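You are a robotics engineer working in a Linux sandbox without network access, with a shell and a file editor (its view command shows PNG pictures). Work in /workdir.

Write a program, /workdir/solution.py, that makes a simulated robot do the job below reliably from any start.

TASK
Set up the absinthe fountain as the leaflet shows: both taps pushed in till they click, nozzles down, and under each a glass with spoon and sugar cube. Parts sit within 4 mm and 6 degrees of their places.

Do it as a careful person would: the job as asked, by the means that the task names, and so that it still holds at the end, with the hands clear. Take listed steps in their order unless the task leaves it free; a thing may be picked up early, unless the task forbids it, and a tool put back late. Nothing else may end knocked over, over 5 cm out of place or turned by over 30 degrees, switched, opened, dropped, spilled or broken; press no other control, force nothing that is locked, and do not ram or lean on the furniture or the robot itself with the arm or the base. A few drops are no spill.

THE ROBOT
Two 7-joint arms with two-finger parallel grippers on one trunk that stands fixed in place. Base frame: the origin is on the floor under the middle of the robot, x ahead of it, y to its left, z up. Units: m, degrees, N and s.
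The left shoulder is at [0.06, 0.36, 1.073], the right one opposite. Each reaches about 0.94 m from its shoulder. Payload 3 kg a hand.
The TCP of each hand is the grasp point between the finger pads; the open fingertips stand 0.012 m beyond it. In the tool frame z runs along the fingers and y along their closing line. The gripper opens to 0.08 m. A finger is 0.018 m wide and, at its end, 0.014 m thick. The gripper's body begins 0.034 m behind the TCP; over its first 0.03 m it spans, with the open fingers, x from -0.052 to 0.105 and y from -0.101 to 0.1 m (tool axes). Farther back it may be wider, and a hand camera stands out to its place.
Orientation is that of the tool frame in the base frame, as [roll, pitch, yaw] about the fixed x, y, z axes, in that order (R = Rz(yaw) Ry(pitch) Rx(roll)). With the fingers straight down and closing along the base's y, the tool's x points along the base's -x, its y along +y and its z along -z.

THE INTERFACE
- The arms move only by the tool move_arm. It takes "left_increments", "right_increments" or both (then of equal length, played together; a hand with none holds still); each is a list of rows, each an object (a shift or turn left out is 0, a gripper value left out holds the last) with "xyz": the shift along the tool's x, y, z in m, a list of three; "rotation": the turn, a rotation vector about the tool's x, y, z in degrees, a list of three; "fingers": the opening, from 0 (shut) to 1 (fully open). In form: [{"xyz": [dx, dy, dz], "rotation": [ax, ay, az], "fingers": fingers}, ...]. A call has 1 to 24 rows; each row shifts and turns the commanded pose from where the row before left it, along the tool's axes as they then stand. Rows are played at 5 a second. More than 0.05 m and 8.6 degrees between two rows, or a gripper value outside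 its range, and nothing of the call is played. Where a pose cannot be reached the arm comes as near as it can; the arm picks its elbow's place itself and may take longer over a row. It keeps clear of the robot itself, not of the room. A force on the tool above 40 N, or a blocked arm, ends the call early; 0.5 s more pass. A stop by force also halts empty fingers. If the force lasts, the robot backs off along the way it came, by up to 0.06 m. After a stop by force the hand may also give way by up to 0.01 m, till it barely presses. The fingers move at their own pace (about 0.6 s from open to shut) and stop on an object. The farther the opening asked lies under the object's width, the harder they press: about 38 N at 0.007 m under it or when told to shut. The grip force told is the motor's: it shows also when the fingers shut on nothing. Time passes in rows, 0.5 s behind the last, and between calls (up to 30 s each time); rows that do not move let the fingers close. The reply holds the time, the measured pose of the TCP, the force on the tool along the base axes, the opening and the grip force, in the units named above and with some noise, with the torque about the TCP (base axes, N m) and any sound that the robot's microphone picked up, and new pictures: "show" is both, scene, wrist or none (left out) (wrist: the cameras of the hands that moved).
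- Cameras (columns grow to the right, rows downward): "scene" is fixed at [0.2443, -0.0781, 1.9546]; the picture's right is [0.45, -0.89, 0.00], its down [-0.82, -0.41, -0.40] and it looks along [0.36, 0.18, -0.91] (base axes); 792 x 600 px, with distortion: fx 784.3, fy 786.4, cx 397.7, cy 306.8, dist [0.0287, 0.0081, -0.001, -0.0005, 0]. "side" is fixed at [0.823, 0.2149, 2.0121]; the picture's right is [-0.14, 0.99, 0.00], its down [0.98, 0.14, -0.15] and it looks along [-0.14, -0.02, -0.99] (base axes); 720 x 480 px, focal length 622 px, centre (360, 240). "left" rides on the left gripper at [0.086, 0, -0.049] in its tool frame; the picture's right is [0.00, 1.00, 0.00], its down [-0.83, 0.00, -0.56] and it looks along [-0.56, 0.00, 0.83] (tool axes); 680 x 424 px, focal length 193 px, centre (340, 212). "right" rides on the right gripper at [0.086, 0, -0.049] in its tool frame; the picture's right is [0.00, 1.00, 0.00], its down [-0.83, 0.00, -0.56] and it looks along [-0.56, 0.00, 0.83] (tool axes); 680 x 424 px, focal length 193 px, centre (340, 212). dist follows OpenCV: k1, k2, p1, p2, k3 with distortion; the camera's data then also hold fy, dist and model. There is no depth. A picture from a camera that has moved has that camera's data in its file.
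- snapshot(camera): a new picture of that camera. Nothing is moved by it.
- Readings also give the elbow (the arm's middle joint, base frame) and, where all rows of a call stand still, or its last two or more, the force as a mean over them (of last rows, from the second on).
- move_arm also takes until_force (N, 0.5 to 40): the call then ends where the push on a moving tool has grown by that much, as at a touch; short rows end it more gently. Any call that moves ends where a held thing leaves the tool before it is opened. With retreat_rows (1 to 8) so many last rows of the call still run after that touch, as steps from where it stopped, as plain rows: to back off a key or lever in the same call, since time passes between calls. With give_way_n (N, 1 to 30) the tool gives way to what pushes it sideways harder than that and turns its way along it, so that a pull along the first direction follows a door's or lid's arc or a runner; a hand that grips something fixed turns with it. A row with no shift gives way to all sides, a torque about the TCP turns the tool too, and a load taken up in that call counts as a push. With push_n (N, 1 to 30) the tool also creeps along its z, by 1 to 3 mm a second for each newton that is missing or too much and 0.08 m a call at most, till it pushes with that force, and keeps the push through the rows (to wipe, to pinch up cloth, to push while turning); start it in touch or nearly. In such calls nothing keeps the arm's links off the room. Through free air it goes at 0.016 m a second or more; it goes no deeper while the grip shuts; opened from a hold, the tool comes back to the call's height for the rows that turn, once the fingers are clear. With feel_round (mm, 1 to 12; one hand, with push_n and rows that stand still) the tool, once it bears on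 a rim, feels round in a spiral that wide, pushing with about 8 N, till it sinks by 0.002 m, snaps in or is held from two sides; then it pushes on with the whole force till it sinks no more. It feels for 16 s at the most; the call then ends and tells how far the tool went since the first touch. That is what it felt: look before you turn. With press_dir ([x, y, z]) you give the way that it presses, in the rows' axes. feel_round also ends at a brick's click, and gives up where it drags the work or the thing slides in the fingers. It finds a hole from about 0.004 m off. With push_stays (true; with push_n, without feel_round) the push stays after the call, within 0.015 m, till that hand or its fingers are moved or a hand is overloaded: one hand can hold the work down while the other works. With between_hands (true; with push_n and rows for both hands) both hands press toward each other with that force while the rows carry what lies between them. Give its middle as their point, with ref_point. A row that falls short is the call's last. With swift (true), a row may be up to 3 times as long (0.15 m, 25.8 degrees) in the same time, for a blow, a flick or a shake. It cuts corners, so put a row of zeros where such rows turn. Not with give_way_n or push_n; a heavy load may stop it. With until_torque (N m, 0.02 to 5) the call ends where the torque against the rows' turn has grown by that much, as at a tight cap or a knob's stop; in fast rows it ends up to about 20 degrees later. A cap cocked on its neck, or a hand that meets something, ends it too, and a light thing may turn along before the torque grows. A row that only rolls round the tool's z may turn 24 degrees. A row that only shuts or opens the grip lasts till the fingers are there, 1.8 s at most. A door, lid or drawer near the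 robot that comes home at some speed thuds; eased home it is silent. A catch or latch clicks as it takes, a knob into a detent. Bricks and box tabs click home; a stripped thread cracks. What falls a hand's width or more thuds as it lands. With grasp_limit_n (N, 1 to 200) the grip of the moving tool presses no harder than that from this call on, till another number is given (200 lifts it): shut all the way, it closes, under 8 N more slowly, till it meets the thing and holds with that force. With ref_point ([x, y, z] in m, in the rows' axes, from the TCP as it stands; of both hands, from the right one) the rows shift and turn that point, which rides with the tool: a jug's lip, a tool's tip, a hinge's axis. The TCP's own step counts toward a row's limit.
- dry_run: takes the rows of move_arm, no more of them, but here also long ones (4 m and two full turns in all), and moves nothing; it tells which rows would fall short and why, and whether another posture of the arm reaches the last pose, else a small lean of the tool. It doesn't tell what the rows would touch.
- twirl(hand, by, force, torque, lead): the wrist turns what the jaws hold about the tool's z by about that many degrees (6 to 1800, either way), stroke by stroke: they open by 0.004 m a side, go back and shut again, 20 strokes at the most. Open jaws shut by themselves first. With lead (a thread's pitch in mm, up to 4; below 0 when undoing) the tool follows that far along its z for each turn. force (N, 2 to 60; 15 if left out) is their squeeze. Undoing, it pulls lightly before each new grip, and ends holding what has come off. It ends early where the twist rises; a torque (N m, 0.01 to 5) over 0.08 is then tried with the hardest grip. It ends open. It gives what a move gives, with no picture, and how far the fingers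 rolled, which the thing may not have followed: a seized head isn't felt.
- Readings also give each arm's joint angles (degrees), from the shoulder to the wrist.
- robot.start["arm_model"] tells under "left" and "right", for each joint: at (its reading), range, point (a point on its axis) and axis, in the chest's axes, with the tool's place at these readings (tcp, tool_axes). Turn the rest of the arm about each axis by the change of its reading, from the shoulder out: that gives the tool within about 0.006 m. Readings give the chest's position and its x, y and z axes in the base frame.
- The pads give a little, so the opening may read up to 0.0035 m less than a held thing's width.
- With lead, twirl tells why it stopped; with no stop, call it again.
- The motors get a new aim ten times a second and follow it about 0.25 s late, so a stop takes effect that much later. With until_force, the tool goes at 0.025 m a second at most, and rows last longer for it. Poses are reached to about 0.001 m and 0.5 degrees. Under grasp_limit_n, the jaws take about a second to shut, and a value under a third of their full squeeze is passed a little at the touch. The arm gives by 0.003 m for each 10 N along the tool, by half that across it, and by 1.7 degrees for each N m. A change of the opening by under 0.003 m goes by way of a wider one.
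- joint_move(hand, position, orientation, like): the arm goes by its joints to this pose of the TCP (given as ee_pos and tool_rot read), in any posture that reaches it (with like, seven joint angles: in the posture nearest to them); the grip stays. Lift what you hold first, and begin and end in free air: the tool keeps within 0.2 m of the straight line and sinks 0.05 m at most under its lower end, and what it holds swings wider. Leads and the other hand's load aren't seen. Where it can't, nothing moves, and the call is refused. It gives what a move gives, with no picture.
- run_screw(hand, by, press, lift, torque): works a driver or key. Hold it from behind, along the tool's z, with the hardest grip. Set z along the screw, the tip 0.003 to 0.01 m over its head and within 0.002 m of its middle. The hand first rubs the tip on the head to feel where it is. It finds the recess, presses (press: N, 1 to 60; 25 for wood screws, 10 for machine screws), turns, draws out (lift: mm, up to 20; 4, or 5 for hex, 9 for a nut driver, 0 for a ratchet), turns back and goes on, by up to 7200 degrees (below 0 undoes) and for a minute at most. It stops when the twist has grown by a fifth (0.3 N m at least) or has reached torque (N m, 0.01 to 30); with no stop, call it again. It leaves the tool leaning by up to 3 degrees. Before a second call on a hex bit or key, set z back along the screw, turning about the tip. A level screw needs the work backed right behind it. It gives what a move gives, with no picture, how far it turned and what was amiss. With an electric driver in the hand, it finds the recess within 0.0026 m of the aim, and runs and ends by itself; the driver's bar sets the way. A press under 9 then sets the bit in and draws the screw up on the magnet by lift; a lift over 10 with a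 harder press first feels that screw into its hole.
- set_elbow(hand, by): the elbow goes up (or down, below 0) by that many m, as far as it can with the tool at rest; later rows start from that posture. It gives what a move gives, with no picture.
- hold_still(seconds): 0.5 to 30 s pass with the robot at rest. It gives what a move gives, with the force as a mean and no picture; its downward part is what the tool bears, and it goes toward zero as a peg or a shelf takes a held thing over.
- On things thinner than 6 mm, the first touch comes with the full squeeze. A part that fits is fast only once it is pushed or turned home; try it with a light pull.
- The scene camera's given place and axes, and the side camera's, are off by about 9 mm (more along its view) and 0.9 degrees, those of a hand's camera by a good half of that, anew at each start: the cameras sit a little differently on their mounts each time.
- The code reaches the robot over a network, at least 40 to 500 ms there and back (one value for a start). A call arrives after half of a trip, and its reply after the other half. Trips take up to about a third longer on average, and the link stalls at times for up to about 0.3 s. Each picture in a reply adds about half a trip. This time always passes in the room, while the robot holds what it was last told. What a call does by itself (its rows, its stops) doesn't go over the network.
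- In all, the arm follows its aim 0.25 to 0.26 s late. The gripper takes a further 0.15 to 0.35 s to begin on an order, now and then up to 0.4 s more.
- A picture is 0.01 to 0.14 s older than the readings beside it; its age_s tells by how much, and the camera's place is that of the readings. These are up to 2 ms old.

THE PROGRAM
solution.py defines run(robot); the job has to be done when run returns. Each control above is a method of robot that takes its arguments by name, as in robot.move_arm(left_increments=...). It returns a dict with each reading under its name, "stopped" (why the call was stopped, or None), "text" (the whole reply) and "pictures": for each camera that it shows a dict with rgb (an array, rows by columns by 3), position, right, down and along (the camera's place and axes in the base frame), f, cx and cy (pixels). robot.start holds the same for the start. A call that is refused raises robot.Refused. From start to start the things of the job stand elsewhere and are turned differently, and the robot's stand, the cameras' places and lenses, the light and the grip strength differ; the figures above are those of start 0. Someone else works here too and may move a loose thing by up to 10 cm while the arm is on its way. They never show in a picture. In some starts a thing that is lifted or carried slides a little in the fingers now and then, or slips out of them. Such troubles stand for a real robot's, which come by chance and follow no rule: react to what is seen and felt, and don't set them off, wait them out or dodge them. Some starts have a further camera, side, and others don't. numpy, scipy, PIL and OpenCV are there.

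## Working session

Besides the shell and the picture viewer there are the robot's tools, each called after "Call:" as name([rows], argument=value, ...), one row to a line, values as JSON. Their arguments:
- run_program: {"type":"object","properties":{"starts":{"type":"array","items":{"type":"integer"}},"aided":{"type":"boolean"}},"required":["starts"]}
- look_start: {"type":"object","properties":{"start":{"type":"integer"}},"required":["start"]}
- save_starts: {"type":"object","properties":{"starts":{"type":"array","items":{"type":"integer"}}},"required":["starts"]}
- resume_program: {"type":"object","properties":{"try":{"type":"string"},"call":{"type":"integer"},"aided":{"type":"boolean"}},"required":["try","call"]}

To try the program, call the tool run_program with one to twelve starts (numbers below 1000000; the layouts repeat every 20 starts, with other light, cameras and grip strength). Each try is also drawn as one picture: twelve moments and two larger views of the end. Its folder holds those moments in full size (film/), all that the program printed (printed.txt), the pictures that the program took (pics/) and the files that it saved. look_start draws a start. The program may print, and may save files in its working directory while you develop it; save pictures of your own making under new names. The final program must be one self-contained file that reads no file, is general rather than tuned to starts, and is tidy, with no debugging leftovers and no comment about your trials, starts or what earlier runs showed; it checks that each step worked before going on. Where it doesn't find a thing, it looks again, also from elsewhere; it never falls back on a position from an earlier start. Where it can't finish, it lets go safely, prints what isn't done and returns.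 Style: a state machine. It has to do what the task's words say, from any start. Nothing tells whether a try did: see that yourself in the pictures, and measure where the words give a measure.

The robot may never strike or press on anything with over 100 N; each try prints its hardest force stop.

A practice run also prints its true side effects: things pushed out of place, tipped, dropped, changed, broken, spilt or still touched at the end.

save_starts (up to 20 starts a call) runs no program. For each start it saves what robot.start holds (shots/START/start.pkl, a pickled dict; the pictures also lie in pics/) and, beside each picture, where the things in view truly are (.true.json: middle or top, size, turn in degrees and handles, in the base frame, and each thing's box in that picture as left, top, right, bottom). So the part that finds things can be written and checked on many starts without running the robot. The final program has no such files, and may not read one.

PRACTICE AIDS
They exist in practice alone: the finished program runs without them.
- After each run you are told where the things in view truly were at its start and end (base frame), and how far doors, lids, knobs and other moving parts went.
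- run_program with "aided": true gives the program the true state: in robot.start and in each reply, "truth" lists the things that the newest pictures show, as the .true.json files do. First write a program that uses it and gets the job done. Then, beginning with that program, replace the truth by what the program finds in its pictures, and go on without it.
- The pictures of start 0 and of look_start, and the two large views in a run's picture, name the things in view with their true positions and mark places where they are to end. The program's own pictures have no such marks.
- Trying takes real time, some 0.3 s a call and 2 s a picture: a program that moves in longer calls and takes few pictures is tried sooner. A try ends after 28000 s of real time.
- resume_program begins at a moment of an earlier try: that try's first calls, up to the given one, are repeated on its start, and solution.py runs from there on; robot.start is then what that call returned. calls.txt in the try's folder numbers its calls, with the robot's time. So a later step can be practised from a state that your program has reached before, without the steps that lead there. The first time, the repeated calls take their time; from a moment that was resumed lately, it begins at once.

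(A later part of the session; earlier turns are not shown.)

Call:
run_program(starts=[116,117,118,119,120,121,122,123])

```text
start 116: the program ran to its end; ended at 867 s after 555 calls; force stops 0; side effects: none; picture: runs/035_start116/film.png
truly, at the start (base frame, m): fountain base middle [0.781, 0.095, 0.76], turned -96.0 degrees; fountain stem middle [0.814, 0.446, 0.812], turned -97.0 degrees; fountain globe middle [0.596, 0.267, 0.807], turned -70.0 degrees; ice basket middle [0.72, 0.372, 0.778], turned 153.0 degrees; fountain lid middle [0.592, 0.434, 0.761], turned 142.0 degrees; absinthe glass middle [0.813, -0.152, 0.789], turned 0.0 degrees; absinthe spoon middle [0.6, -0.106, 0.758], turned -161.0 degrees; sugar cube middle [0.552, -0.283, 0.748], turned 152.0 degrees; absinthe glass middle [0.933, -0.156, 0.789], turned 111.0 degrees; absinthe spoon middle [0.621, -0.169, 0.758], turned -161.0 degrees; sugar cube middle [0.564, -0.241, 0.748], turned 100.0 degrees; fountain tap middle [0.596, 0.129, 0.776], turned -75.0 degrees; fountain tap middle [0.622, 0.032, 0.776], turned -75.0 degrees; tap block middle [0.609, 0.08, 0.753], turned -75.0 degrees; sugar dish middle [0.66, -0.285, 0.744], turned 0.0 degrees; spoon rest middle [0.62, -0.134, 0.748], turned -71.0 degrees
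truly, at the end (base frame, m): fountain base middle [0.781, 0.095, 0.76], turned -96.0 degrees; fountain stem middle [0.781, 0.095, 0.828], turned -96.0 degrees; fountain globe middle [0.781, 0.095, 0.948], turned -95.0 degrees; ice basket middle [0.781, 0.095, 0.989], turned 149.0 degrees; fountain lid middle [0.781, 0.095, 1.041], turned 136.0 degrees; absinthe glass middle [0.771, -0.001, 0.805], turned -6.0 degrees; absinthe spoon middle [0.744, 0.001, 0.856], turned 174.0 degrees; sugar cube middle [0.772, -0.002, 0.865], turned 175.0 degrees; absinthe glass middle [0.791, 0.19, 0.805], turned 105.0 degrees; absinthe spoon middle [0.763, 0.194, 0.856], turned 175.0 degrees; sugar cube middle [0.791, 0.191, 0.865], turned 84.0 degrees; fountain tap middle [0.788, 0.174, 0.939], turned 175.0 degrees; fountain tap middle [0.774, 0.016, 0.939], turned -5.0 degrees; back bar lamp switch rocker middle [0.57, 0.585, 1.193], turned to 7.0 degrees (shut -7.0, open 7.0); sugar dish middle [0.66, -0.285, 0.744], turned 0.0 degrees; spoon rest middle [0.62, -0.134, 0.748], turned -71.0 degrees
truly, parts that move: back bar lamp switch rocker turns from -7 (shut) to 7 (open) degrees: 7 at the start, 7 to 7 on the way, 7 at the end
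The fountain is set up.

start 117: the program ran to its end; ended at 972 s after 631 calls; force stops 0; side effects: none; picture: runs/035_start117/film.png
truly, at the start (base frame, m): fountain base middle [0.799, 0.075, 0.76], turned -93.0 degrees; fountain stem middle [0.92, 0.375, 0.812], turned 116.0 degrees; fountain globe middle [0.628, 0.356, 0.807], turned -161.0 degrees; ice basket middle [0.568, 0.226, 0.778], turned 120.0 degrees; fountain lid middle [0.79, 0.302, 0.761], turned -159.0 degrees; absinthe glass middle [0.853, -0.139, 0.789], turned 26.0 degrees; absinthe spoon middle [0.607, -0.118, 0.758], turned -177.0 degrees; sugar cube middle [0.646, -0.052, 0.748], turned 176.0 degrees; absinthe glass middle [0.875, -0.25, 0.789], turned 78.0 degrees; absinthe spoon middle [0.611, -0.184, 0.758], turned -177.0 degrees; sugar cube middle [0.741, -0.317, 0.752], turned -19.0 degrees; fountain tap middle [0.62, 0.13, 0.776], turned -81.0 degrees; fountain tap middle [0.635, 0.031, 0.776], turned -81.0 degrees; spoon rest middle [0.62, -0.15, 0.748], turned -87.0 degrees; tap block middle [0.628, 0.08, 0.753], turned -81.0 degrees; sugar dish middle [0.747, -0.335, 0.744], turned -24.0 degrees
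truly, at the end (base frame, m): fountain base middle [0.799, 0.075, 0.76], turned -93.0 degrees; fountain stem middle [0.798, 0.075, 0.828], turned 87.0 degrees; fountain globe middle [0.798, 0.074, 0.948], turned -93.0 degrees; ice basket middle [0.799, 0.074, 0.989], turned 132.0 degrees; fountain lid middle [0.799, 0.074, 1.041], turned -162.0 degrees; absinthe glass middle [0.804, 0.17, 0.805], turned -52.0 degrees; absinthe spoon middle [0.767, -0.019, 0.856], turned 177.0 degrees; sugar cube middle [0.806, 0.171, 0.865], turned 86.0 degrees; absinthe glass middle [0.794, -0.02, 0.805], turned 90.0 degrees; absinthe spoon middle [0.777, 0.172, 0.856], turned 177.0 degrees; sugar cube middle [0.795, -0.021, 0.865], turned -3.0 degrees; fountain tap middle [0.803, 0.154, 0.939], turned 177.0 degrees; fountain tap middle [0.794, -0.005, 0.939], turned -3.0 degrees; spoon rest middle [0.62, -0.15, 0.748], turned -87.0 degrees
truly, parts that move: back bar lamp switch rocker turns from -7 (shut) to 7 (open) degrees: 7 at the start, 7 to 7 on the way, 7 at the end
The globe is no longer where it was.
The right glass does not sit true.
The left cube does not sit true.
The fountain is set up.

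start 118: the program ran to its end; ended at 1046 s after 591 calls; force stops 0; side effects: none; picture: runs/035_start118/film.png
truly, at the start (base frame, m): fountain base middle [0.796, 0.137, 0.76], turned 90.0 degrees; fountain stem middle [0.588, 0.191, 0.812], turned 146.0 degrees; fountain globe middle [0.801, 0.385, 0.807], turned 177.0 degrees; ice basket middle [0.687, 0.338, 0.778], turned -125.0 degrees; fountain lid middle [0.803, 0.506, 0.761], turned 61.0 degrees; absinthe glass middle [0.812, -0.131, 0.789], turned -133.0 degrees; absinthe spoon middle [0.64, -0.127, 0.758], turned -177.0 degrees; sugar cube middle [0.856, -0.221, 0.748], turned 8.0 degrees; absinthe glass middle [0.931, -0.295, 0.789], turned 93.0 degrees; absinthe spoon middle [0.643, -0.193, 0.758], turned -177.0 degrees; sugar cube middle [0.668, -0.361, 0.748], turned 61.0 degrees; fountain tap middle [0.644, 0.085, 0.776], turned -114.0 degrees; fountain tap middle [0.602, -0.006, 0.776], turned -114.0 degrees; spoon rest middle [0.653, -0.16, 0.748], turned -87.0 degrees; tap block middle [0.623, 0.039, 0.753], turned -114.0 degrees; sugar dish middle [0.66, -0.285, 0.744], turned 0.0 degrees
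truly, at the end (base frame, m): fountain base middle [0.782, 0.122, 0.76], turned -90.0 degrees; fountain stem middle [0.782, 0.122, 0.828], turned 91.0 degrees; fountain globe middle [0.782, 0.122, 0.948], turned 91.0 degrees; ice basket middle [0.782, 0.122, 0.989], turned -124.0 degrees; fountain lid middle [0.782, 0.121, 1.041], turned 47.0 degrees; absinthe glass middle [0.783, 0.217, 0.805], turned -133.0 degrees; absinthe spoon middle [0.755, 0.217, 0.856], turned -179.0 degrees; sugar cube middle [0.783, 0.219, 0.865], turned -89.0 degrees; absinthe glass middle [0.783, 0.023, 0.805], turned 107.0 degrees; absinthe spoon middle [0.753, 0.023, 0.856], turned -179.0 degrees; sugar cube middle [0.784, 0.023, 0.865], turned 90.0 degrees; fountain tap middle [0.781, 0.201, 0.939], turned -179.0 degrees; fountain tap middle [0.783, 0.043, 0.939], turned 1.0 degrees; back bar lamp switch rocker middle [0.57, 0.585, 1.193], turned to 7.0 degrees (shut -7.0, open 7.0); sugar dish middle [0.66, -0.285, 0.744], turned 0.0 degrees; spoon rest middle [0.653, -0.16, 0.748], turned -87.0 degrees
truly, parts that move: back bar lamp switch rocker turns from -7 (shut) to 7 (open) degrees: 7 at the start, 7 to 7 on the way, 7 at the end
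The fountain is set up.

start 119: the program ran to its end; ended at 926 s after 584 calls; force stops 0; side effects: none; picture: runs/035_start119/film.png
truly, at the start (base frame, m): fountain base middle [0.765, 0.113, 0.76], turned -88.0 degrees; fountain stem middle [0.633, 0.356, 0.812], turned -12.0 degrees; fountain globe middle [0.809, 0.364, 0.807], turned -93.0 degrees; ice basket middle [0.667, 0.454, 0.778], turned -113.0 degrees; fountain lid middle [0.761, 0.497, 0.761], turned -59.0 degrees; absinthe glass middle [0.727, -0.377, 0.789], turned 96.0 degrees; absinthe spoon middle [0.67, -0.105, 0.758], turned 174.0 degrees; sugar cube middle [0.794, -0.212, 0.748], turned 134.0 degrees; absinthe glass middle [0.874, -0.159, 0.789], turned 45.0 degrees; absinthe spoon middle [0.664, -0.171, 0.758], turned 174.0 degrees; sugar cube middle [0.666, -0.007, 0.748], turned 135.0 degrees; fountain tap middle [0.574, 0.176, 0.776], turned -65.0 degrees; fountain tap middle [0.615, 0.085, 0.776], turned -65.0 degrees; spoon rest middle [0.678, -0.139, 0.748], turned -96.0 degrees; sugar dish middle [0.66, -0.285, 0.744], turned 0.0 degrees; tap block middle [0.595, 0.131, 0.753], turned -65.0 degrees
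truly, at the end (base frame, m): fountain base middle [0.765, 0.113, 0.76], turned -88.0 degrees; fountain stem middle [0.765, 0.112, 0.828], turned -88.0 degrees; fountain globe middle [0.765, 0.112, 0.948], turned -88.0 degrees; ice basket middle [0.766, 0.112, 0.989], turned -110.0 degrees; fountain lid middle [0.766, 0.113, 1.041], turned -72.0 degrees; absinthe glass middle [0.762, 0.209, 0.805], turned 98.0 degrees; absinthe spoon middle [0.733, 0.21, 0.856], turned -178.0 degrees; sugar cube middle [0.769, 0.017, 0.865], turned -178.0 degrees; absinthe glass middle [0.769, 0.016, 0.805], turned 47.0 degrees; absinthe spoon middle [0.74, 0.015, 0.856], turned -177.0 degrees; sugar cube middle [0.762, 0.21, 0.865], turned 2.0 degrees; fountain tap middle [0.762, 0.191, 0.939], turned -178.0 degrees; fountain tap middle [0.769, 0.033, 0.939], turned 2.0 degrees; back bar lamp switch rocker middle [0.57, 0.585, 1.193], turned to 7.0 degrees (shut -7.0, open 7.0); sugar dish middle [0.66, -0.285, 0.744], turned 0.0 degrees; tap block middle [0.594, 0.131, 0.753], turned -65.0 degrees
truly, parts that move: back bar lamp switch rocker turns from -7 (shut) to 7 (open) degrees: 7 at the start, 7 to 7 on the way, 7 at the end
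The fountain is set up.

start 120: the program ran to its end; ended at 908 s after 538 calls; force stops 0; side effects: none; picture: runs/035_start120/film.png
truly, at the start (base frame, m): fountain base middle [0.762, 0.231, 0.76], turned -95.0 degrees; fountain stem middle [0.896, 0.593, 0.812], turned 95.0 degrees; fountain globe middle [0.755, 0.482, 0.807], turned -126.0 degrees; ice basket middle [0.625, 0.391, 0.778], turned -50.0 degrees; fountain lid middle [0.735, 0.641, 0.761], turned -140.0 degrees; absinthe glass middle [0.84, -0.005, 0.789], turned 127.0 degrees; absinthe spoon middle [0.592, -0.004, 0.758], turned -166.0 degrees; sugar cube middle [0.786, -0.123, 0.748], turned -98.0 degrees; absinthe glass middle [0.891, -0.174, 0.789], turned 45.0 degrees; absinthe spoon middle [0.608, -0.068, 0.758], turned -166.0 degrees; sugar cube middle [0.569, -0.207, 0.748], turned -106.0 degrees; fountain tap middle [0.626, 0.228, 0.776], turned -93.0 degrees; fountain tap middle [0.62, 0.128, 0.776], turned -93.0 degrees; spoon rest middle [0.611, -0.033, 0.748], turned -76.0 degrees; tap block middle [0.623, 0.178, 0.753], turned -93.0 degrees; sugar dish middle [0.642, -0.165, 0.744], turned 9.0 degrees
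truly, at the end (base frame, m): fountain base middle [0.762, 0.231, 0.76], turned -95.0 degrees; fountain stem middle [0.762, 0.231, 0.828], turned 85.0 degrees; fountain globe middle [0.762, 0.231, 0.948], turned -95.0 degrees; ice basket middle [0.762, 0.232, 0.989], turned -58.0 degrees; fountain lid middle [0.762, 0.233, 1.041], turned -144.0 degrees; absinthe glass middle [0.771, 0.327, 0.805], turned 93.0 degrees; absinthe spoon middle [0.742, 0.33, 0.856], turned 176.0 degrees; sugar cube middle [0.754, 0.134, 0.865], turned -94.0 degrees; absinthe glass middle [0.755, 0.135, 0.805], turned 69.0 degrees; absinthe spoon middle [0.727, 0.137, 0.856], turned 175.0 degrees; sugar cube middle [0.771, 0.327, 0.865], turned -95.0 degrees; fountain tap middle [0.768, 0.31, 0.939], turned 175.0 degrees; fountain tap middle [0.756, 0.152, 0.939], turned -5.0 degrees; tap block middle [0.623, 0.178, 0.753], turned -93.0 degrees; sugar dish middle [0.642, -0.165, 0.744], turned 9.0 degrees
The fountain is set up.

start 121: the program ran to its end; ended at 1207 s after 744 calls; force stops 0; side effects: none; picture: runs/035_start121/film.png
truly, at the start (base frame, m): fountain base middle [0.764, 0.102, 0.76], turned -76.0 degrees; fountain stem middle [0.779, 0.366, 0.812], turned 116.0 degrees; fountain globe middle [0.57, 0.301, 0.807], turned -30.0 degrees; ice basket middle [0.592, 0.437, 0.778], turned 151.0 degrees; fountain lid middle [0.761, 0.483, 0.761], turned -25.0 degrees; absinthe glass middle [0.883, -0.352, 0.789], turned -177.0 degrees; absinthe spoon middle [0.607, -0.104, 0.758], turned -177.0 degrees; sugar cube middle [0.897, -0.089, 0.748], turned 3.0 degrees; absinthe glass middle [0.779, -0.241, 0.789], turned -112.0 degrees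; absinthe spoon middle [0.611, -0.17, 0.758], turned -177.0 degrees; sugar cube middle [0.781, -0.171, 0.748], turned -55.0 degrees; fountain tap middle [0.577, 0.145, 0.776], turned -75.0 degrees; fountain tap middle [0.603, 0.048, 0.776], turned -75.0 degrees; tap block middle [0.59, 0.096, 0.753], turned -75.0 degrees; back bar lamp switch rocker middle [0.57, 0.585, 1.193], turned to 7.0 degrees (shut -7.0, open 7.0)
truly, at the end (base frame, m): fountain base middle [0.765, 0.101, 0.76], turned -90.0 degrees; fountain stem middle [0.765, 0.101, 0.828], turned 90.0 degrees; fountain globe middle [0.765, 0.101, 0.948], turned -90.0 degrees; ice basket middle [0.765, 0.102, 0.989], turned 150.0 degrees; fountain lid middle [0.765, 0.102, 1.041], turned -26.0 degrees; absinthe glass middle [0.766, 0.196, 0.805], turned -178.0 degrees; absinthe spoon middle [0.737, 0.195, 0.856], turned 180.0 degrees; sugar cube middle [0.766, 0.196, 0.865], turned -91.0 degrees; absinthe glass middle [0.765, 0.006, 0.805], turned -112.0 degrees; absinthe spoon middle [0.735, 0.005, 0.856], turned 180.0 degrees; sugar cube middle [0.764, 0.003, 0.865], turned 0.0 degrees; fountain tap middle [0.766, 0.181, 0.939], turned 180.0 degrees; fountain tap middle [0.765, 0.022, 0.939], turned 0.0 degrees; back bar lamp switch rocker middle [0.57, 0.585, 1.193], turned to 7.0 degrees (shut -7.0, open 7.0); sugar dish middle [0.66, -0.285, 0.744], turned 0.0 degrees; tap block middle [0.59, 0.097, 0.753], turned -75.0 degrees
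truly, parts that move: back bar lamp switch rocker turns from -7 (shut) to 7 (open) degrees: 7 at the start, 7 to 7 on the way, 7 at the end
The left cube does not sit true.
The fountain is set up.

start 122: the program ran to its end; ended at 1126 s after 633 calls; force stops 0; side effects: none; picture: runs/035_start122/film.png
truly, at the start (base frame, m): fountain base middle [0.782, 0.225, 0.76], turned -90.0 degrees; fountain stem middle [0.577, 0.485, 0.812], turned 43.0 degrees; fountain globe middle [0.704, 0.452, 0.807], turned -168.0 degrees; ice basket middle [0.664, 0.587, 0.778], turned -65.0 degrees; fountain lid middle [0.809, 0.57, 0.761], turned -132.0 degrees; absinthe glass middle [0.791, -0.011, 0.789], turned 100.0 degrees; absinthe spoon middle [0.575, 0.066, 0.758], turned 177.0 degrees; sugar cube middle [0.679, 0.21, 0.748], turned -95.0 degrees; absinthe glass middle [0.791, -0.102, 0.789], turned 120.0 degrees; absinthe spoon middle [0.572, 0.0, 0.758], turned 177.0 degrees; sugar cube middle [0.689, -0.06, 0.748], turned -175.0 degrees; fountain tap middle [0.597, 0.302, 0.776], turned -89.0 degrees; fountain tap middle [0.598, 0.202, 0.776], turned -89.0 degrees; spoon rest middle [0.584, 0.033, 0.748], turned -93.0 degrees; tap block middle [0.598, 0.252, 0.753], turned -89.0 degrees; sugar dish middle [0.66, -0.135, 0.744], turned 0.0 degrees
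truly, at the end (base frame, m): fountain base middle [0.767, 0.21, 0.76], turned -96.0 degrees; fountain stem middle [0.767, 0.21, 0.828], turned 84.0 degrees; fountain globe middle [0.767, 0.21, 0.948], turned -95.0 degrees; ice basket middle [0.767, 0.209, 0.989], turned -70.0 degrees; fountain lid middle [0.766, 0.21, 1.041], turned -138.0 degrees; absinthe glass middle [0.758, 0.114, 0.805], turned 109.0 degrees; absinthe spoon middle [0.748, 0.308, 0.856], turned 174.0 degrees; sugar cube middle [0.757, 0.112, 0.865], turned -96.0 degrees; absinthe glass middle [0.778, 0.305, 0.805], turned 100.0 degrees; absinthe spoon middle [0.728, 0.116, 0.856], turned 174.0 degrees; sugar cube middle [0.777, 0.305, 0.865], turned 174.0 degrees; fountain tap middle [0.774, 0.289, 0.939], turned 175.0 degrees; fountain tap middle [0.759, 0.131, 0.939], turned -5.0 degrees; tap block middle [0.597, 0.251, 0.753], turned -89.0 degrees; back bar lamp switch rocker middle [0.57, 0.735, 1.193], turned to 7.0 degrees (shut -7.0, open 7.0)
truly, parts that move: back bar lamp switch rocker turns from -7 (shut) to 7 (open) degrees: 7 at the start, 7 to 7 on the way, 7 at the end
The left cube does not sit true.
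The cube is no longer where it was.
The fountain is set up.

start 123: the program ran to its end; ended at 1085 s after 597 calls; force stops 0; side effects: none; picture: runs/035_start123/film.png
truly, at the start (base frame, m): fountain base middle [0.732, 0.22, 0.76], turned -86.0 degrees; fountain stem middle [0.672, 0.431, 0.812], turned -71.0 degrees; fountain globe middle [0.793, 0.467, 0.807], turned 28.0 degrees; ice basket middle [0.707, 0.665, 0.778], turned 7.0 degrees; fountain lid middle [0.924, 0.548, 0.761], turned 1.0 degrees; absinthe glass middle [0.609, -0.222, 0.789], turned 67.0 degrees; absinthe spoon middle [0.603, 0.014, 0.758], turned 175.0 degrees; sugar cube middle [0.848, 0.246, 0.748], turned 98.0 degrees; absinthe glass middle [0.774, -0.048, 0.789], turned -2.0 degrees; absinthe spoon middle [0.597, -0.052, 0.758], turned 175.0 degrees; sugar cube middle [0.555, -0.111, 0.748], turned 172.0 degrees; fountain tap middle [0.586, 0.212, 0.776], turned -82.0 degrees; fountain tap middle [0.6, 0.113, 0.776], turned -82.0 degrees; back bar lamp switch rocker middle [0.57, 0.735, 1.193], turned to 7.0 degrees (shut -7.0, open 7.0); spoon rest middle [0.611, -0.02, 0.748], turned -95.0 degrees; tap block middle [0.594, 0.163, 0.753], turned -82.0 degrees
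truly, at the end (base frame, m): fountain base middle [0.732, 0.22, 0.76], turned -86.0 degrees; fountain stem middle [0.732, 0.22, 0.828], turned -85.0 degrees; fountain globe middle [0.732, 0.22, 0.948], turned 96.0 degrees; ice basket middle [0.732, 0.219, 0.989], turned 13.0 degrees; fountain lid middle [0.733, 0.219, 1.041], turned 6.0 degrees; absinthe glass middle [0.725, 0.317, 0.805], turned 71.0 degrees; absinthe spoon middle [0.697, 0.313, 0.856], turned -176.0 degrees; sugar cube middle [0.738, 0.12, 0.865], turned 95.0 degrees; absinthe glass middle [0.738, 0.125, 0.805], turned 2.0 degrees; absinthe spoon middle [0.71, 0.121, 0.856], turned -176.0 degrees; sugar cube middle [0.724, 0.315, 0.865], turned 95.0 degrees; fountain tap middle [0.724, 0.299, 0.939], turned -174.0 degrees; fountain tap middle [0.739, 0.141, 0.939], turned 6.0 degrees; tap block middle [0.593, 0.164, 0.753], turned -82.0 degrees; back bar lamp switch rocker middle [0.57, 0.735, 1.193], turned to 7.0 degrees (shut -7.0, open 7.0)
truly, parts that move: back bar lamp switch rocker turns from -7 (shut) to 7 (open) degrees: 7 at the start, 7 to 7 on the way, 7 at the end
The globe is no longer where it was.
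The fountain is set up.
```

```bash
cd /workdir && md5sum solution.py && wc -l solution.py && cat dev/endcheck.py && python dev/endcheck.py <<'EOF'
116|781 95 -96|771 -1 791 190|744 1 174 763 194 175|772 -2 175 791 191 84|788 174 175 774 16 -5
117|799 75 -93|804 170 794 -20|767 -19 177 777 172 177|806 171 86 795 -21 -3|803 154 177 794 -5 -3
118|782 122 -90|783 217 783 23|755 217 -179 753 23 -179|783 219 -89 784 23 90|781 201 -179 783 43 1
119|765 113 -88|762 209 769 16|733 210 -178 740 15 -177|769 17 -178 762 210 2|762 191 -178 769 33 2
120|762 231 -95|771 327 755 135|742 330 176 727 137 175|754 134 -94 771 327 -95|768 310 175 756 152 -5
121|765 101 -90|766 196 765 6|737 195 180 735 5 180|766 196 -91 764 3 0|766 181 180 765 22 0
122|767 210 -96|758 114 778 305|748 308 174 728 116 174|757 112 -96 777 305 174|774 289 175 759 131 -5
123|732 220 -86|725 317 738 125|697 313 -176 710 121 -176|738 120 95 724 315 95|724 299 -174 739 141 6
EOF
ls runs | tail -12
```

```text
4b6b4d86a8fb4d041179b4329a4d7566  solution.py
2343 solution.py
"""lines: start | bx by yaw | glasses x y x y | spoons x y yaw x y yaw | cubes ... | taps ..."""
import sys,numpy as np
for line in sys.stdin:
    if not line.strip(): continue
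    n,b,g,s,c,t=[np.array(p.split(),float) for p in line.split('|')]
    B=b[:2];a=np.radians(b[2]);u=np.array([np.cos(a),np.sin(a)]);w=np.array([np.sin(a),-np.cos(a)])
    d=lambda p,r,o=0:min(np.linalg.norm(p-B-k*r*u-o*w) for k in(-1,1))
    y=lambda v,per,off=0:abs((v-b[2]-off+per/2)%per-per/2)
    print(int(n[0]),'glass',*['%.1f'%d(p,97) for p in g.reshape(2,2)],'spoon',*['%.1f/%.0f'%(d(p[:2],97,28),y(p[2],360,-90)) for p in s.reshape(2,3)],
      'cube',*['%.1f/%.0f'%(d(p[:2],97),y(p[2],90)) for p in c.reshape(2,3)],'tap',*['%.1f/%.0f'%(d(p[:2],79.4),y(p[2],180,90)) for p in t.reshape(2,3)])
116 glass 0.5 1.5 spoon 1.1/0 0.5/1 cube 1.3/1 0.5/0 tap 1.3/1 1.3/1
117 glass 1.9 1.9 spoon 1.7/0 1.6/0 cube 2.1/1 1.4/0 tap 0.3/0 1.1/0
118 glass 2.2 2.2 spoon 2.2/1 2.2/1 cube 1.0/1 2.8/0 tap 1.1/1 1.1/1
119 glass 1.0 0.6 spoon 1.2/0 0.4/1 cube 1.1/0 0.4/0 tap 1.4/0 1.4/0
120 glass 0.8 1.6 spoon 0.6/1 1.4/0 cube 0.6/1 0.8/0 tap 0.9/0 0.9/0
121 glass 2.2 2.0 spoon 3.0/0 2.2/0 cube 2.2/1 1.4/0 tap 1.2/0 0.4/0
122 glass 1.2 1.7 spoon 1.9/0 1.1/0 cube 1.5/0 1.5/0 tap 1.3/1 0.3/1
123 glass 0.3 1.9 spoon 1.8/0 0.9/0 cube 3.3/1 2.2/1 tap 2.5/2 1.5/2
032_start114
032_start115
033_start111
034_start111
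035_start116
035_start117
035_start118
035_start119
035_start120
035_start121
035_start122
035_start123
```

Call:
run_program(starts=[124,125,126,127,128,129,130,131])

```text
start 124: the program ran to its end; ended at 1201 s after 650 calls; force stops 0; side effects: none; picture: runs/036_start124/film.png
truly, at the start (base frame, m): fountain base middle [0.75, 0.165, 0.76], turned -91.0 degrees; fountain stem middle [0.57, 0.392, 0.812], turned -131.0 degrees; fountain globe middle [0.695, 0.438, 0.807], turned 50.0 degrees; ice basket middle [0.619, 0.583, 0.778], turned 26.0 degrees; fountain lid middle [0.795, 0.572, 0.761], turned -140.0 degrees; absinthe glass middle [0.727, -0.273, 0.789], turned 125.0 degrees; absinthe spoon middle [0.742, -0.034, 0.758], turned -170.0 degrees; sugar cube middle [0.593, -0.032, 0.748], turned 154.0 degrees; absinthe glass middle [0.881, -0.157, 0.789], turned -81.0 degrees; absinthe spoon middle [0.754, -0.099, 0.758], turned -170.0 degrees; sugar cube middle [0.849, 0.087, 0.748], turned -151.0 degrees; fountain tap middle [0.594, 0.215, 0.776], turned -89.0 degrees; fountain tap middle [0.596, 0.115, 0.776], turned -89.0 degrees; sugar dish middle [0.66, -0.185, 0.744], turned 0.0 degrees; spoon rest middle [0.759, -0.065, 0.748], turned -80.0 degrees; tap block middle [0.595, 0.165, 0.753], turned -89.0 degrees
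truly, at the end (base frame, m): fountain base middle [0.75, 0.165, 0.76], turned -91.0 degrees; fountain stem middle [0.75, 0.165, 0.828], turned -92.0 degrees; fountain globe middle [0.75, 0.165, 0.948], turned 88.0 degrees; ice basket middle [0.75, 0.165, 0.989], turned 24.0 degrees; fountain lid middle [0.751, 0.164, 1.041], turned -141.0 degrees; absinthe glass middle [0.748, 0.07, 0.805], turned 124.0 degrees; absinthe spoon middle [0.723, 0.261, 0.856], turned 178.0 degrees; sugar cube middle [0.752, 0.26, 0.865], turned 89.0 degrees; absinthe glass middle [0.753, 0.262, 0.805], turned -82.0 degrees; absinthe spoon middle [0.722, 0.068, 0.856], turned 179.0 degrees; sugar cube middle [0.748, 0.067, 0.865], turned 89.0 degrees; fountain tap middle [0.752, 0.245, 0.939], turned 178.0 degrees; fountain tap middle [0.748, 0.086, 0.939], turned -2.0 degrees; back bar lamp switch rocker middle [0.57, 0.685, 1.193], turned to 7.0 degrees (shut -7.0, open 7.0); tap block middle [0.595, 0.165, 0.753], turned -89.0 degrees; sugar dish middle [0.66, -0.185, 0.744], turned 0.0 degrees
truly, parts that move: back bar lamp switch rocker turns from -7 (shut) to 7 (open) degrees: 7 at the start, 7 to 7 on the way, 7 at the end
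Setback in GRIP: the fingers met something on the way to the cube.
Setback in GRIP: the fingers met something on the way to the cube.
Setback in GRIP: the fingers met something on the way to the cube.
The cube is no longer where it was.
The fountain is set up.

start 125: the program ran to its end; ended at 905 s after 576 calls; force stops 0; side effects: none; picture: runs/036_start125/film.png
truly, at the start (base frame, m): fountain base middle [0.746, 0.105, 0.76], turned -90.0 degrees; fountain stem middle [0.535, 0.281, 0.812], turned -100.0 degrees; fountain globe middle [0.788, 0.397, 0.807], turned -28.0 degrees; ice basket middle [0.617, 0.447, 0.778], turned -160.0 degrees; fountain lid middle [0.776, 0.518, 0.761], turned 105.0 degrees; absinthe glass middle [0.841, -0.11, 0.789], turned 3.0 degrees; absinthe spoon middle [0.716, -0.091, 0.758], turned -178.0 degrees; sugar cube middle [0.793, -0.215, 0.748], turned 4.0 degrees; absinthe glass middle [0.898, -0.202, 0.789], turned -129.0 degrees; absinthe spoon middle [0.718, -0.157, 0.758], turned -178.0 degrees; sugar cube middle [0.847, -0.051, 0.748], turned 56.0 degrees; fountain tap middle [0.572, 0.114, 0.776], turned -73.0 degrees; fountain tap middle [0.601, 0.018, 0.776], turned -73.0 degrees; sugar dish middle [0.66, -0.235, 0.744], turned 0.0 degrees; spoon rest middle [0.728, -0.124, 0.748], turned -88.0 degrees; tap block middle [0.587, 0.066, 0.753], turned -73.0 degrees
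truly, at the end (base frame, m): fountain base middle [0.746, 0.105, 0.76], turned -90.0 degrees; fountain stem middle [0.746, 0.105, 0.828], turned -90.0 degrees; fountain globe middle [0.747, 0.105, 0.948], turned -90.0 degrees; ice basket middle [0.746, 0.105, 0.989], turned -161.0 degrees; fountain lid middle [0.746, 0.106, 1.041], turned 104.0 degrees; absinthe glass middle [0.746, 0.009, 0.805], turned 2.0 degrees; absinthe spoon middle [0.716, 0.008, 0.856], turned -180.0 degrees; sugar cube middle [0.746, 0.008, 0.865], turned 0.0 degrees; absinthe glass middle [0.746, 0.201, 0.805], turned -129.0 degrees; absinthe spoon middle [0.718, 0.202, 0.856], turned -180.0 degrees; sugar cube middle [0.746, 0.201, 0.865], turned 0.0 degrees; fountain tap middle [0.746, 0.184, 0.939], turned -180.0 degrees; fountain tap middle [0.747, 0.026, 0.939], turned 0.0 degrees; back bar lamp switch rocker middle [0.57, 0.635, 1.193], turned to 7.0 degrees (shut -7.0, open 7.0); sugar dish middle [0.66, -0.235, 0.744], turned 0.0 degrees
truly, parts that move: back bar lamp switch rocker turns from -7 (shut) to 7 (open) degrees: 7 at the start, 7 to 7 on the way, 7 at the end
The fountain is set up.

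start 126: the program ran to its end; ended at 1028 s after 665 calls; force stops 0; side effects: none; picture: runs/036_start126/film.png
truly, at the start (base frame, m): fountain base middle [0.816, 0.085, 0.76], turned 84.0 degrees; fountain stem middle [0.587, 0.43, 0.812], turned 14.0 degrees; fountain globe middle [0.763, 0.372, 0.807], turned -78.0 degrees; ice basket middle [0.59, 0.243, 0.778], turned 14.0 degrees; fountain lid middle [0.816, 0.528, 0.761], turned 23.0 degrees; absinthe glass middle [0.876, -0.339, 0.789], turned -25.0 degrees; absinthe spoon middle [0.644, -0.06, 0.758], turned -173.0 degrees; sugar cube middle [0.878, -0.114, 0.748], turned -12.0 degrees; absinthe glass middle [0.793, -0.206, 0.789], turned -8.0 degrees; absinthe spoon middle [0.652, -0.126, 0.758], turned -173.0 degrees; sugar cube middle [0.67, 0.074, 0.748], turned 78.0 degrees; fountain tap middle [0.578, 0.137, 0.776], turned -82.0 degrees; fountain tap middle [0.592, 0.038, 0.776], turned -82.0 degrees; spoon rest middle [0.659, -0.091, 0.748], turned -83.0 degrees; sugar dish middle [0.66, -0.285, 0.744], turned 0.0 degrees; back bar lamp switch rocker middle [0.57, 0.585, 1.193], turned to 7.0 degrees (shut -7.0, open 7.0)
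truly, at the end (base frame, m): fountain base middle [0.787, 0.1, 0.76], turned -90.0 degrees; fountain stem middle [0.787, 0.1, 0.828], turned 90.0 degrees; fountain globe middle [0.787, 0.1, 0.948], turned -91.0 degrees; ice basket middle [0.787, 0.101, 0.989], turned 14.0 degrees; fountain lid middle [0.787, 0.101, 1.041], turned -23.0 degrees; absinthe glass middle [0.788, 0.196, 0.805], turned -30.0 degrees; absinthe spoon middle [0.759, 0.002, 0.856], turned 180.0 degrees; sugar cube middle [0.787, 0.001, 0.865], turned -1.0 degrees; absinthe glass middle [0.787, 0.003, 0.805], turned -8.0 degrees; absinthe spoon middle [0.758, 0.195, 0.856], turned -180.0 degrees; sugar cube middle [0.787, 0.195, 0.865], turned 90.0 degrees; fountain tap middle [0.788, 0.179, 0.939], turned 179.0 degrees; fountain tap middle [0.786, 0.021, 0.939], turned -1.0 degrees; back bar lamp switch rocker middle [0.57, 0.585, 1.193], turned to 7.0 degrees (shut -7.0, open 7.0); sugar dish middle [0.66, -0.285, 0.744], turned 0.0 degrees; tap block middle [0.585, 0.087, 0.753], turned -82.0 degrees
truly, parts that move: back bar lamp switch rocker turns from -7 (shut) to 7 (open) degrees: 7 at the start, 7 to 7 on the way, 7 at the end
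The right cube does not sit true.
The fountain is set up.

start 127: the program ran to its end; ended at 812 s after 448 calls; force stops 0; side effects: none; picture: runs/036_start127/film.png
truly, at the start (base frame, m): fountain base middle [0.794, 0.252, 0.76], turned -91.0 degrees; fountain stem middle [0.831, 0.639, 0.812], turned -39.0 degrees; fountain globe middle [0.769, 0.492, 0.807], turned 111.0 degrees; ice basket middle [0.62, 0.435, 0.778], turned 122.0 degrees; fountain lid middle [0.638, 0.61, 0.761], turned -64.0 degrees; absinthe glass middle [0.806, -0.114, 0.789], turned -50.0 degrees; absinthe spoon middle [0.589, 0.102, 0.758], turned 167.0 degrees; sugar cube middle [0.552, -0.071, 0.748], turned -86.0 degrees; absinthe glass middle [0.831, -0.011, 0.789], turned -90.0 degrees; absinthe spoon middle [0.574, 0.038, 0.758], turned 167.0 degrees; sugar cube middle [0.702, 0.012, 0.748], turned 13.0 degrees; fountain tap middle [0.602, 0.312, 0.776], turned -79.0 degrees; fountain tap middle [0.62, 0.213, 0.776], turned -79.0 degrees; tap block middle [0.611, 0.263, 0.753], turned -79.0 degrees; spoon rest middle [0.593, 0.067, 0.748], turned -103.0 degrees; sugar dish middle [0.66, -0.085, 0.744], turned 0.0 degrees
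truly, at the end (base frame, m): fountain base middle [0.779, 0.266, 0.76], turned -96.0 degrees; fountain stem middle [0.779, 0.266, 0.828], turned -96.0 degrees; fountain globe middle [0.779, 0.266, 0.948], turned 84.0 degrees; ice basket middle [0.779, 0.265, 0.989], turned 115.0 degrees; fountain lid middle [0.779, 0.265, 1.041], turned -71.0 degrees; absinthe glass middle [0.77, 0.17, 0.805], turned -52.0 degrees; absinthe spoon middle [0.625, 0.131, 0.749], turned 165.0 degrees; sugar cube middle [0.552, -0.071, 0.748], turned -86.0 degrees; absinthe glass middle [0.792, 0.361, 0.805], turned -117.0 degrees; absinthe spoon middle [0.762, 0.365, 0.856], turned 174.0 degrees; sugar cube middle [0.581, -0.178, 0.748], turned -6.0 degrees; fountain tap middle [0.602, 0.312, 0.776], turned -79.0 degrees; fountain tap middle [0.62, 0.213, 0.776], turned -79.0 degrees; tap block middle [0.611, 0.263, 0.753], turned -79.0 degrees
truly, parts that move: back bar lamp switch rocker turns from -7 (shut) to 7 (open) degrees: 7 at the start, 7 to 7 on the way, 7 at the end
The left spoon does not sit true.
Setback in CARRY: the left hand did not get through (stopped in row 11 (left hand): the held thing left the tool; the commanded pose is now the measured one).
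No way found to set the right spoon.
Not done: right spoon, left cube, right cube, left tap, right tap.

start 128: the program ran to its end; ended at 972 s after 613 calls; force stops 0; side effects: none; picture: runs/036_start128/film.png
truly, at the start (base frame, m): fountain base middle [0.737, 0.109, 0.76], turned -93.0 degrees; fountain stem middle [0.698, 0.301, 0.812], turned -178.0 degrees; fountain globe middle [0.794, 0.368, 0.807], turned -92.0 degrees; ice basket middle [0.75, 0.513, 0.778], turned 24.0 degrees; fountain lid middle [0.674, 0.38, 0.761], turned 179.0 degrees; absinthe glass middle [0.89, -0.257, 0.789], turned 56.0 degrees; absinthe spoon middle [0.619, -0.098, 0.758], turned 179.0 degrees; sugar cube middle [0.77, -0.275, 0.748], turned 31.0 degrees; absinthe glass middle [0.908, -0.147, 0.789], turned 53.0 degrees; absinthe spoon middle [0.617, -0.164, 0.758], turned 179.0 degrees; sugar cube middle [0.77, -0.127, 0.748], turned -53.0 degrees; fountain tap middle [0.577, 0.214, 0.776], turned -98.0 degrees; fountain tap middle [0.564, 0.115, 0.776], turned -98.0 degrees; spoon rest middle [0.629, -0.132, 0.748], turned -91.0 degrees; sugar dish middle [0.66, -0.235, 0.744], turned 0.0 degrees; tap block middle [0.571, 0.165, 0.753], turned -98.0 degrees
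truly, at the end (base frame, m): fountain base middle [0.737, 0.109, 0.76], turned -93.0 degrees; fountain stem middle [0.738, 0.109, 0.828], turned 87.0 degrees; fountain globe middle [0.738, 0.109, 0.948], turned -93.0 degrees; ice basket middle [0.738, 0.109, 0.989], turned 21.0 degrees; fountain lid middle [0.738, 0.109, 1.041], turned 176.0 degrees; absinthe glass middle [0.733, 0.014, 0.805], turned 68.0 degrees; absinthe spoon middle [0.715, 0.207, 0.856], turned 177.0 degrees; sugar cube middle [0.733, 0.012, 0.865], turned 87.0 degrees; absinthe glass middle [0.744, 0.204, 0.805], turned 50.0 degrees; absinthe spoon middle [0.705, 0.015, 0.856], turned 177.0 degrees; sugar cube middle [0.743, 0.204, 0.865], turned 177.0 degrees; fountain tap middle [0.742, 0.188, 0.939], turned 177.0 degrees; fountain tap middle [0.733, 0.03, 0.939], turned -3.0 degrees; back bar lamp switch rocker middle [0.57, 0.635, 1.193], turned to 7.0 degrees (shut -7.0, open 7.0); tap block middle [0.571, 0.164, 0.753], turned -98.0 degrees; sugar dish middle [0.66, -0.235, 0.744], turned 0.0 degrees
truly, parts that move: back bar lamp switch rocker turns from -7 (shut) to 7 (open) degrees: 7 at the start, 7 to 7 on the way, 7 at the end
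Setback in CARRY: the left hand did not get through (stopped in row 4 (left hand): the arm was blocked; the commanded pose is now the measured one).
The fountain is set up.

start 129: the program ran to its end; ended at 1773 s after 877 calls; force stops 0; side effects: none; picture: runs/036_start129/film.png
truly, at the start (base frame, m): fountain base middle [0.754, 0.16, 0.76], turned -99.0 degrees; fountain stem middle [0.606, 0.469, 0.812], turned -55.0 degrees; fountain globe middle [0.794, 0.418, 0.807], turned -124.0 degrees; ice basket middle [0.722, 0.557, 0.778], turned -48.0 degrees; fountain lid middle [0.846, 0.576, 0.761], turned 133.0 degrees; absinthe glass middle [0.801, -0.078, 0.789], turned -111.0 degrees; absinthe spoon middle [0.667, -0.068, 0.758], turned 176.0 degrees; sugar cube middle [0.86, -0.222, 0.748], turned 71.0 degrees; absinthe glass middle [0.797, -0.186, 0.789], turned -108.0 degrees; absinthe spoon middle [0.662, -0.134, 0.758], turned 176.0 degrees; sugar cube middle [0.763, -0.327, 0.748], turned -122.0 degrees; fountain tap middle [0.587, 0.169, 0.776], turned -82.0 degrees; fountain tap middle [0.601, 0.069, 0.776], turned -82.0 degrees; back bar lamp switch rocker middle [0.57, 0.635, 1.193], turned to 7.0 degrees (shut -7.0, open 7.0); spoon rest middle [0.676, -0.102, 0.748], turned -94.0 degrees; sugar dish middle [0.66, -0.235, 0.744], turned 0.0 degrees
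truly, at the end (base frame, m): fountain base middle [0.754, 0.16, 0.76], turned -99.0 degrees; fountain stem middle [0.754, 0.16, 0.828], turned -100.0 degrees; fountain globe middle [0.755, 0.16, 0.948], turned -100.0 degrees; ice basket middle [0.755, 0.16, 0.989], turned -42.0 degrees; fountain lid middle [0.755, 0.16, 1.041], turned 126.0 degrees; absinthe glass middle [0.74, 0.065, 0.805], turned -105.0 degrees; absinthe spoon middle [0.742, 0.26, 0.856], turned 171.0 degrees; sugar cube middle [0.738, 0.062, 0.865], turned 172.0 degrees; absinthe glass middle [0.77, 0.256, 0.805], turned -172.0 degrees; absinthe spoon middle [0.711, 0.068, 0.856], turned 171.0 degrees; sugar cube middle [0.769, 0.256, 0.865], turned 80.0 degrees; fountain tap middle [0.768, 0.238, 0.939], turned 170.0 degrees; fountain tap middle [0.741, 0.082, 0.939], turned -10.0 degrees; back bar lamp switch rocker middle [0.57, 0.635, 1.193], turned to 7.0 degrees (shut -7.0, open 7.0); tap block middle [0.594, 0.119, 0.753], turned -82.0 degrees; sugar dish middle [0.66, -0.235, 0.744], turned 0.0 degrees
truly, parts that move: back bar lamp switch rocker turns from -7 (shut) to 7 (open) degrees: 7 at the start, 7 to 7 on the way, 7 at the end
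Setback in CARRY: the right hand did not get through (stopped in row 12 (right hand): the held thing left the tool; the commanded pose is now the measured one).
The glass is not seen where it was put.
The glass is not seen where it was put.
The glass is not seen where it was put.
The glass is not seen where it was put.
The cube is no longer where it was.
Setback in CARRY: the left hand did not get through (stopped in row 20 (left hand): the held thing left the tool; the commanded pose is now the measured one).
The fountain is set up.

start 130: the program ran to its end; ended at 945 s after 607 calls; force stops 0; side effects: none; picture: runs/036_start130/film.png
truly, at the start (base frame, m): fountain base middle [0.79, 0.219, 0.76], turned -86.0 degrees; fountain stem middle [0.806, 0.579, 0.812], turned -18.0 degrees; fountain globe middle [0.818, 0.474, 0.807], turned -86.0 degrees; ice basket middle [0.666, 0.378, 0.778], turned 2.0 degrees; fountain lid middle [0.703, 0.597, 0.761], turned -141.0 degrees; absinthe glass middle [0.786, -0.003, 0.789], turned -72.0 degrees; absinthe spoon middle [0.64, 0.019, 0.758], turned -178.0 degrees; sugar cube middle [0.708, -0.215, 0.748], turned -121.0 degrees; absinthe glass middle [0.804, -0.097, 0.789], turned -111.0 degrees; absinthe spoon middle [0.643, -0.047, 0.758], turned -178.0 degrees; sugar cube middle [0.539, 0.056, 0.748], turned -31.0 degrees; fountain tap middle [0.652, 0.199, 0.776], turned -106.0 degrees; fountain tap middle [0.624, 0.103, 0.776], turned -106.0 degrees; sugar dish middle [0.66, -0.135, 0.744], turned 0.0 degrees; spoon rest middle [0.652, -0.014, 0.748], turned -88.0 degrees; tap block middle [0.638, 0.151, 0.753], turned -106.0 degrees
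truly, at the end (base frame, m): fountain base middle [0.79, 0.22, 0.76], turned -96.0 degrees; fountain stem middle [0.791, 0.22, 0.828], turned -96.0 degrees; fountain globe middle [0.79, 0.22, 0.948], turned -96.0 degrees; ice basket middle [0.791, 0.22, 0.989], turned -3.0 degrees; fountain lid middle [0.791, 0.22, 1.041], turned -148.0 degrees; absinthe glass middle [0.802, 0.316, 0.805], turned -78.0 degrees; absinthe spoon middle [0.773, 0.319, 0.856], turned 174.0 degrees; sugar cube middle [0.779, 0.121, 0.865], turned -96.0 degrees; absinthe glass middle [0.78, 0.126, 0.805], turned -100.0 degrees; absinthe spoon middle [0.749, 0.125, 0.856], turned 173.0 degrees; sugar cube middle [0.801, 0.315, 0.865], turned -96.0 degrees; fountain tap middle [0.798, 0.299, 0.939], turned 174.0 degrees; fountain tap middle [0.782, 0.141, 0.939], turned -6.0 degrees; tap block middle [0.638, 0.15, 0.753], turned -106.0 degrees; back bar lamp switch rocker middle [0.57, 0.735, 1.193], turned to 7.0 degrees (shut -7.0, open 7.0)
truly, parts that move: back bar lamp switch rocker turns from -7 (shut) to 7 (open) degrees: 7 at the start, 7 to 7 on the way, 7 at the end
Setback in SEAT: the left hand did not get through (stopped in row 1 (left hand): the held thing left the tool; the commanded pose is now the measured one).
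The fountain is set up.

start 131: the program ran to its end; ended at 975 s after 543 calls; force stops 0; side effects: none; picture: runs/036_start131/film.png
truly, at the start (base frame, m): fountain base middle [0.789, 0.187, 0.76], turned -76.0 degrees; fountain stem middle [0.59, 0.552, 0.812], turned -137.0 degrees; fountain globe middle [0.83, 0.458, 0.807], turned 98.0 degrees; ice basket middle [0.691, 0.47, 0.778], turned -16.0 degrees; fountain lid middle [0.721, 0.563, 0.761], turned -1.0 degrees; absinthe glass middle [0.791, -0.058, 0.789], turned -146.0 degrees; absinthe spoon middle [0.601, 0.089, 0.758], turned 154.0 degrees; sugar cube middle [0.826, -0.139, 0.748], turned -38.0 degrees; absinthe glass middle [0.789, -0.233, 0.789], turned -89.0 degrees; absinthe spoon middle [0.572, 0.029, 0.758], turned 154.0 degrees; sugar cube middle [0.632, -0.081, 0.748], turned -88.0 degrees; fountain tap middle [0.621, 0.304, 0.776], turned -86.0 degrees; fountain tap middle [0.628, 0.204, 0.776], turned -86.0 degrees; spoon rest middle [0.596, 0.054, 0.748], turned -116.0 degrees; tap block middle [0.624, 0.254, 0.753], turned -86.0 degrees; sugar dish middle [0.66, -0.185, 0.744], turned 0.0 degrees
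truly, at the end (base frame, m): fountain base middle [0.774, 0.187, 0.76], turned -96.0 degrees; fountain stem middle [0.774, 0.187, 0.828], turned -96.0 degrees; fountain globe middle [0.774, 0.188, 0.948], turned 84.0 degrees; ice basket middle [0.774, 0.188, 0.989], turned -22.0 degrees; fountain lid middle [0.774, 0.187, 1.041], turned -8.0 degrees; absinthe glass middle [0.784, 0.283, 0.805], turned -166.0 degrees; absinthe spoon middle [0.754, 0.286, 0.856], turned 174.0 degrees; sugar cube middle [0.764, 0.09, 0.865], turned -6.0 degrees; absinthe glass middle [0.764, 0.092, 0.805], turned -95.0 degrees; absinthe spoon middle [0.736, 0.094, 0.856], turned 174.0 degrees; sugar cube middle [0.783, 0.283, 0.865], turned -97.0 degrees; fountain tap middle [0.783, 0.266, 0.939], turned 174.0 degrees; fountain tap middle [0.765, 0.109, 0.939], turned -6.0 degrees; tap block middle [0.624, 0.254, 0.753], turned -86.0 degrees; back bar lamp switch rocker middle [0.57, 0.685, 1.193], turned to 7.0 degrees (shut -7.0, open 7.0); sugar dish middle [0.66, -0.185, 0.744], turned 0.0 degrees
truly, parts that move: back bar lamp switch rocker turns from -7 (shut) to 7 (open) degrees: 7 at the start, 7 to 7 on the way, 7 at the end
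The fountain is set up.
```

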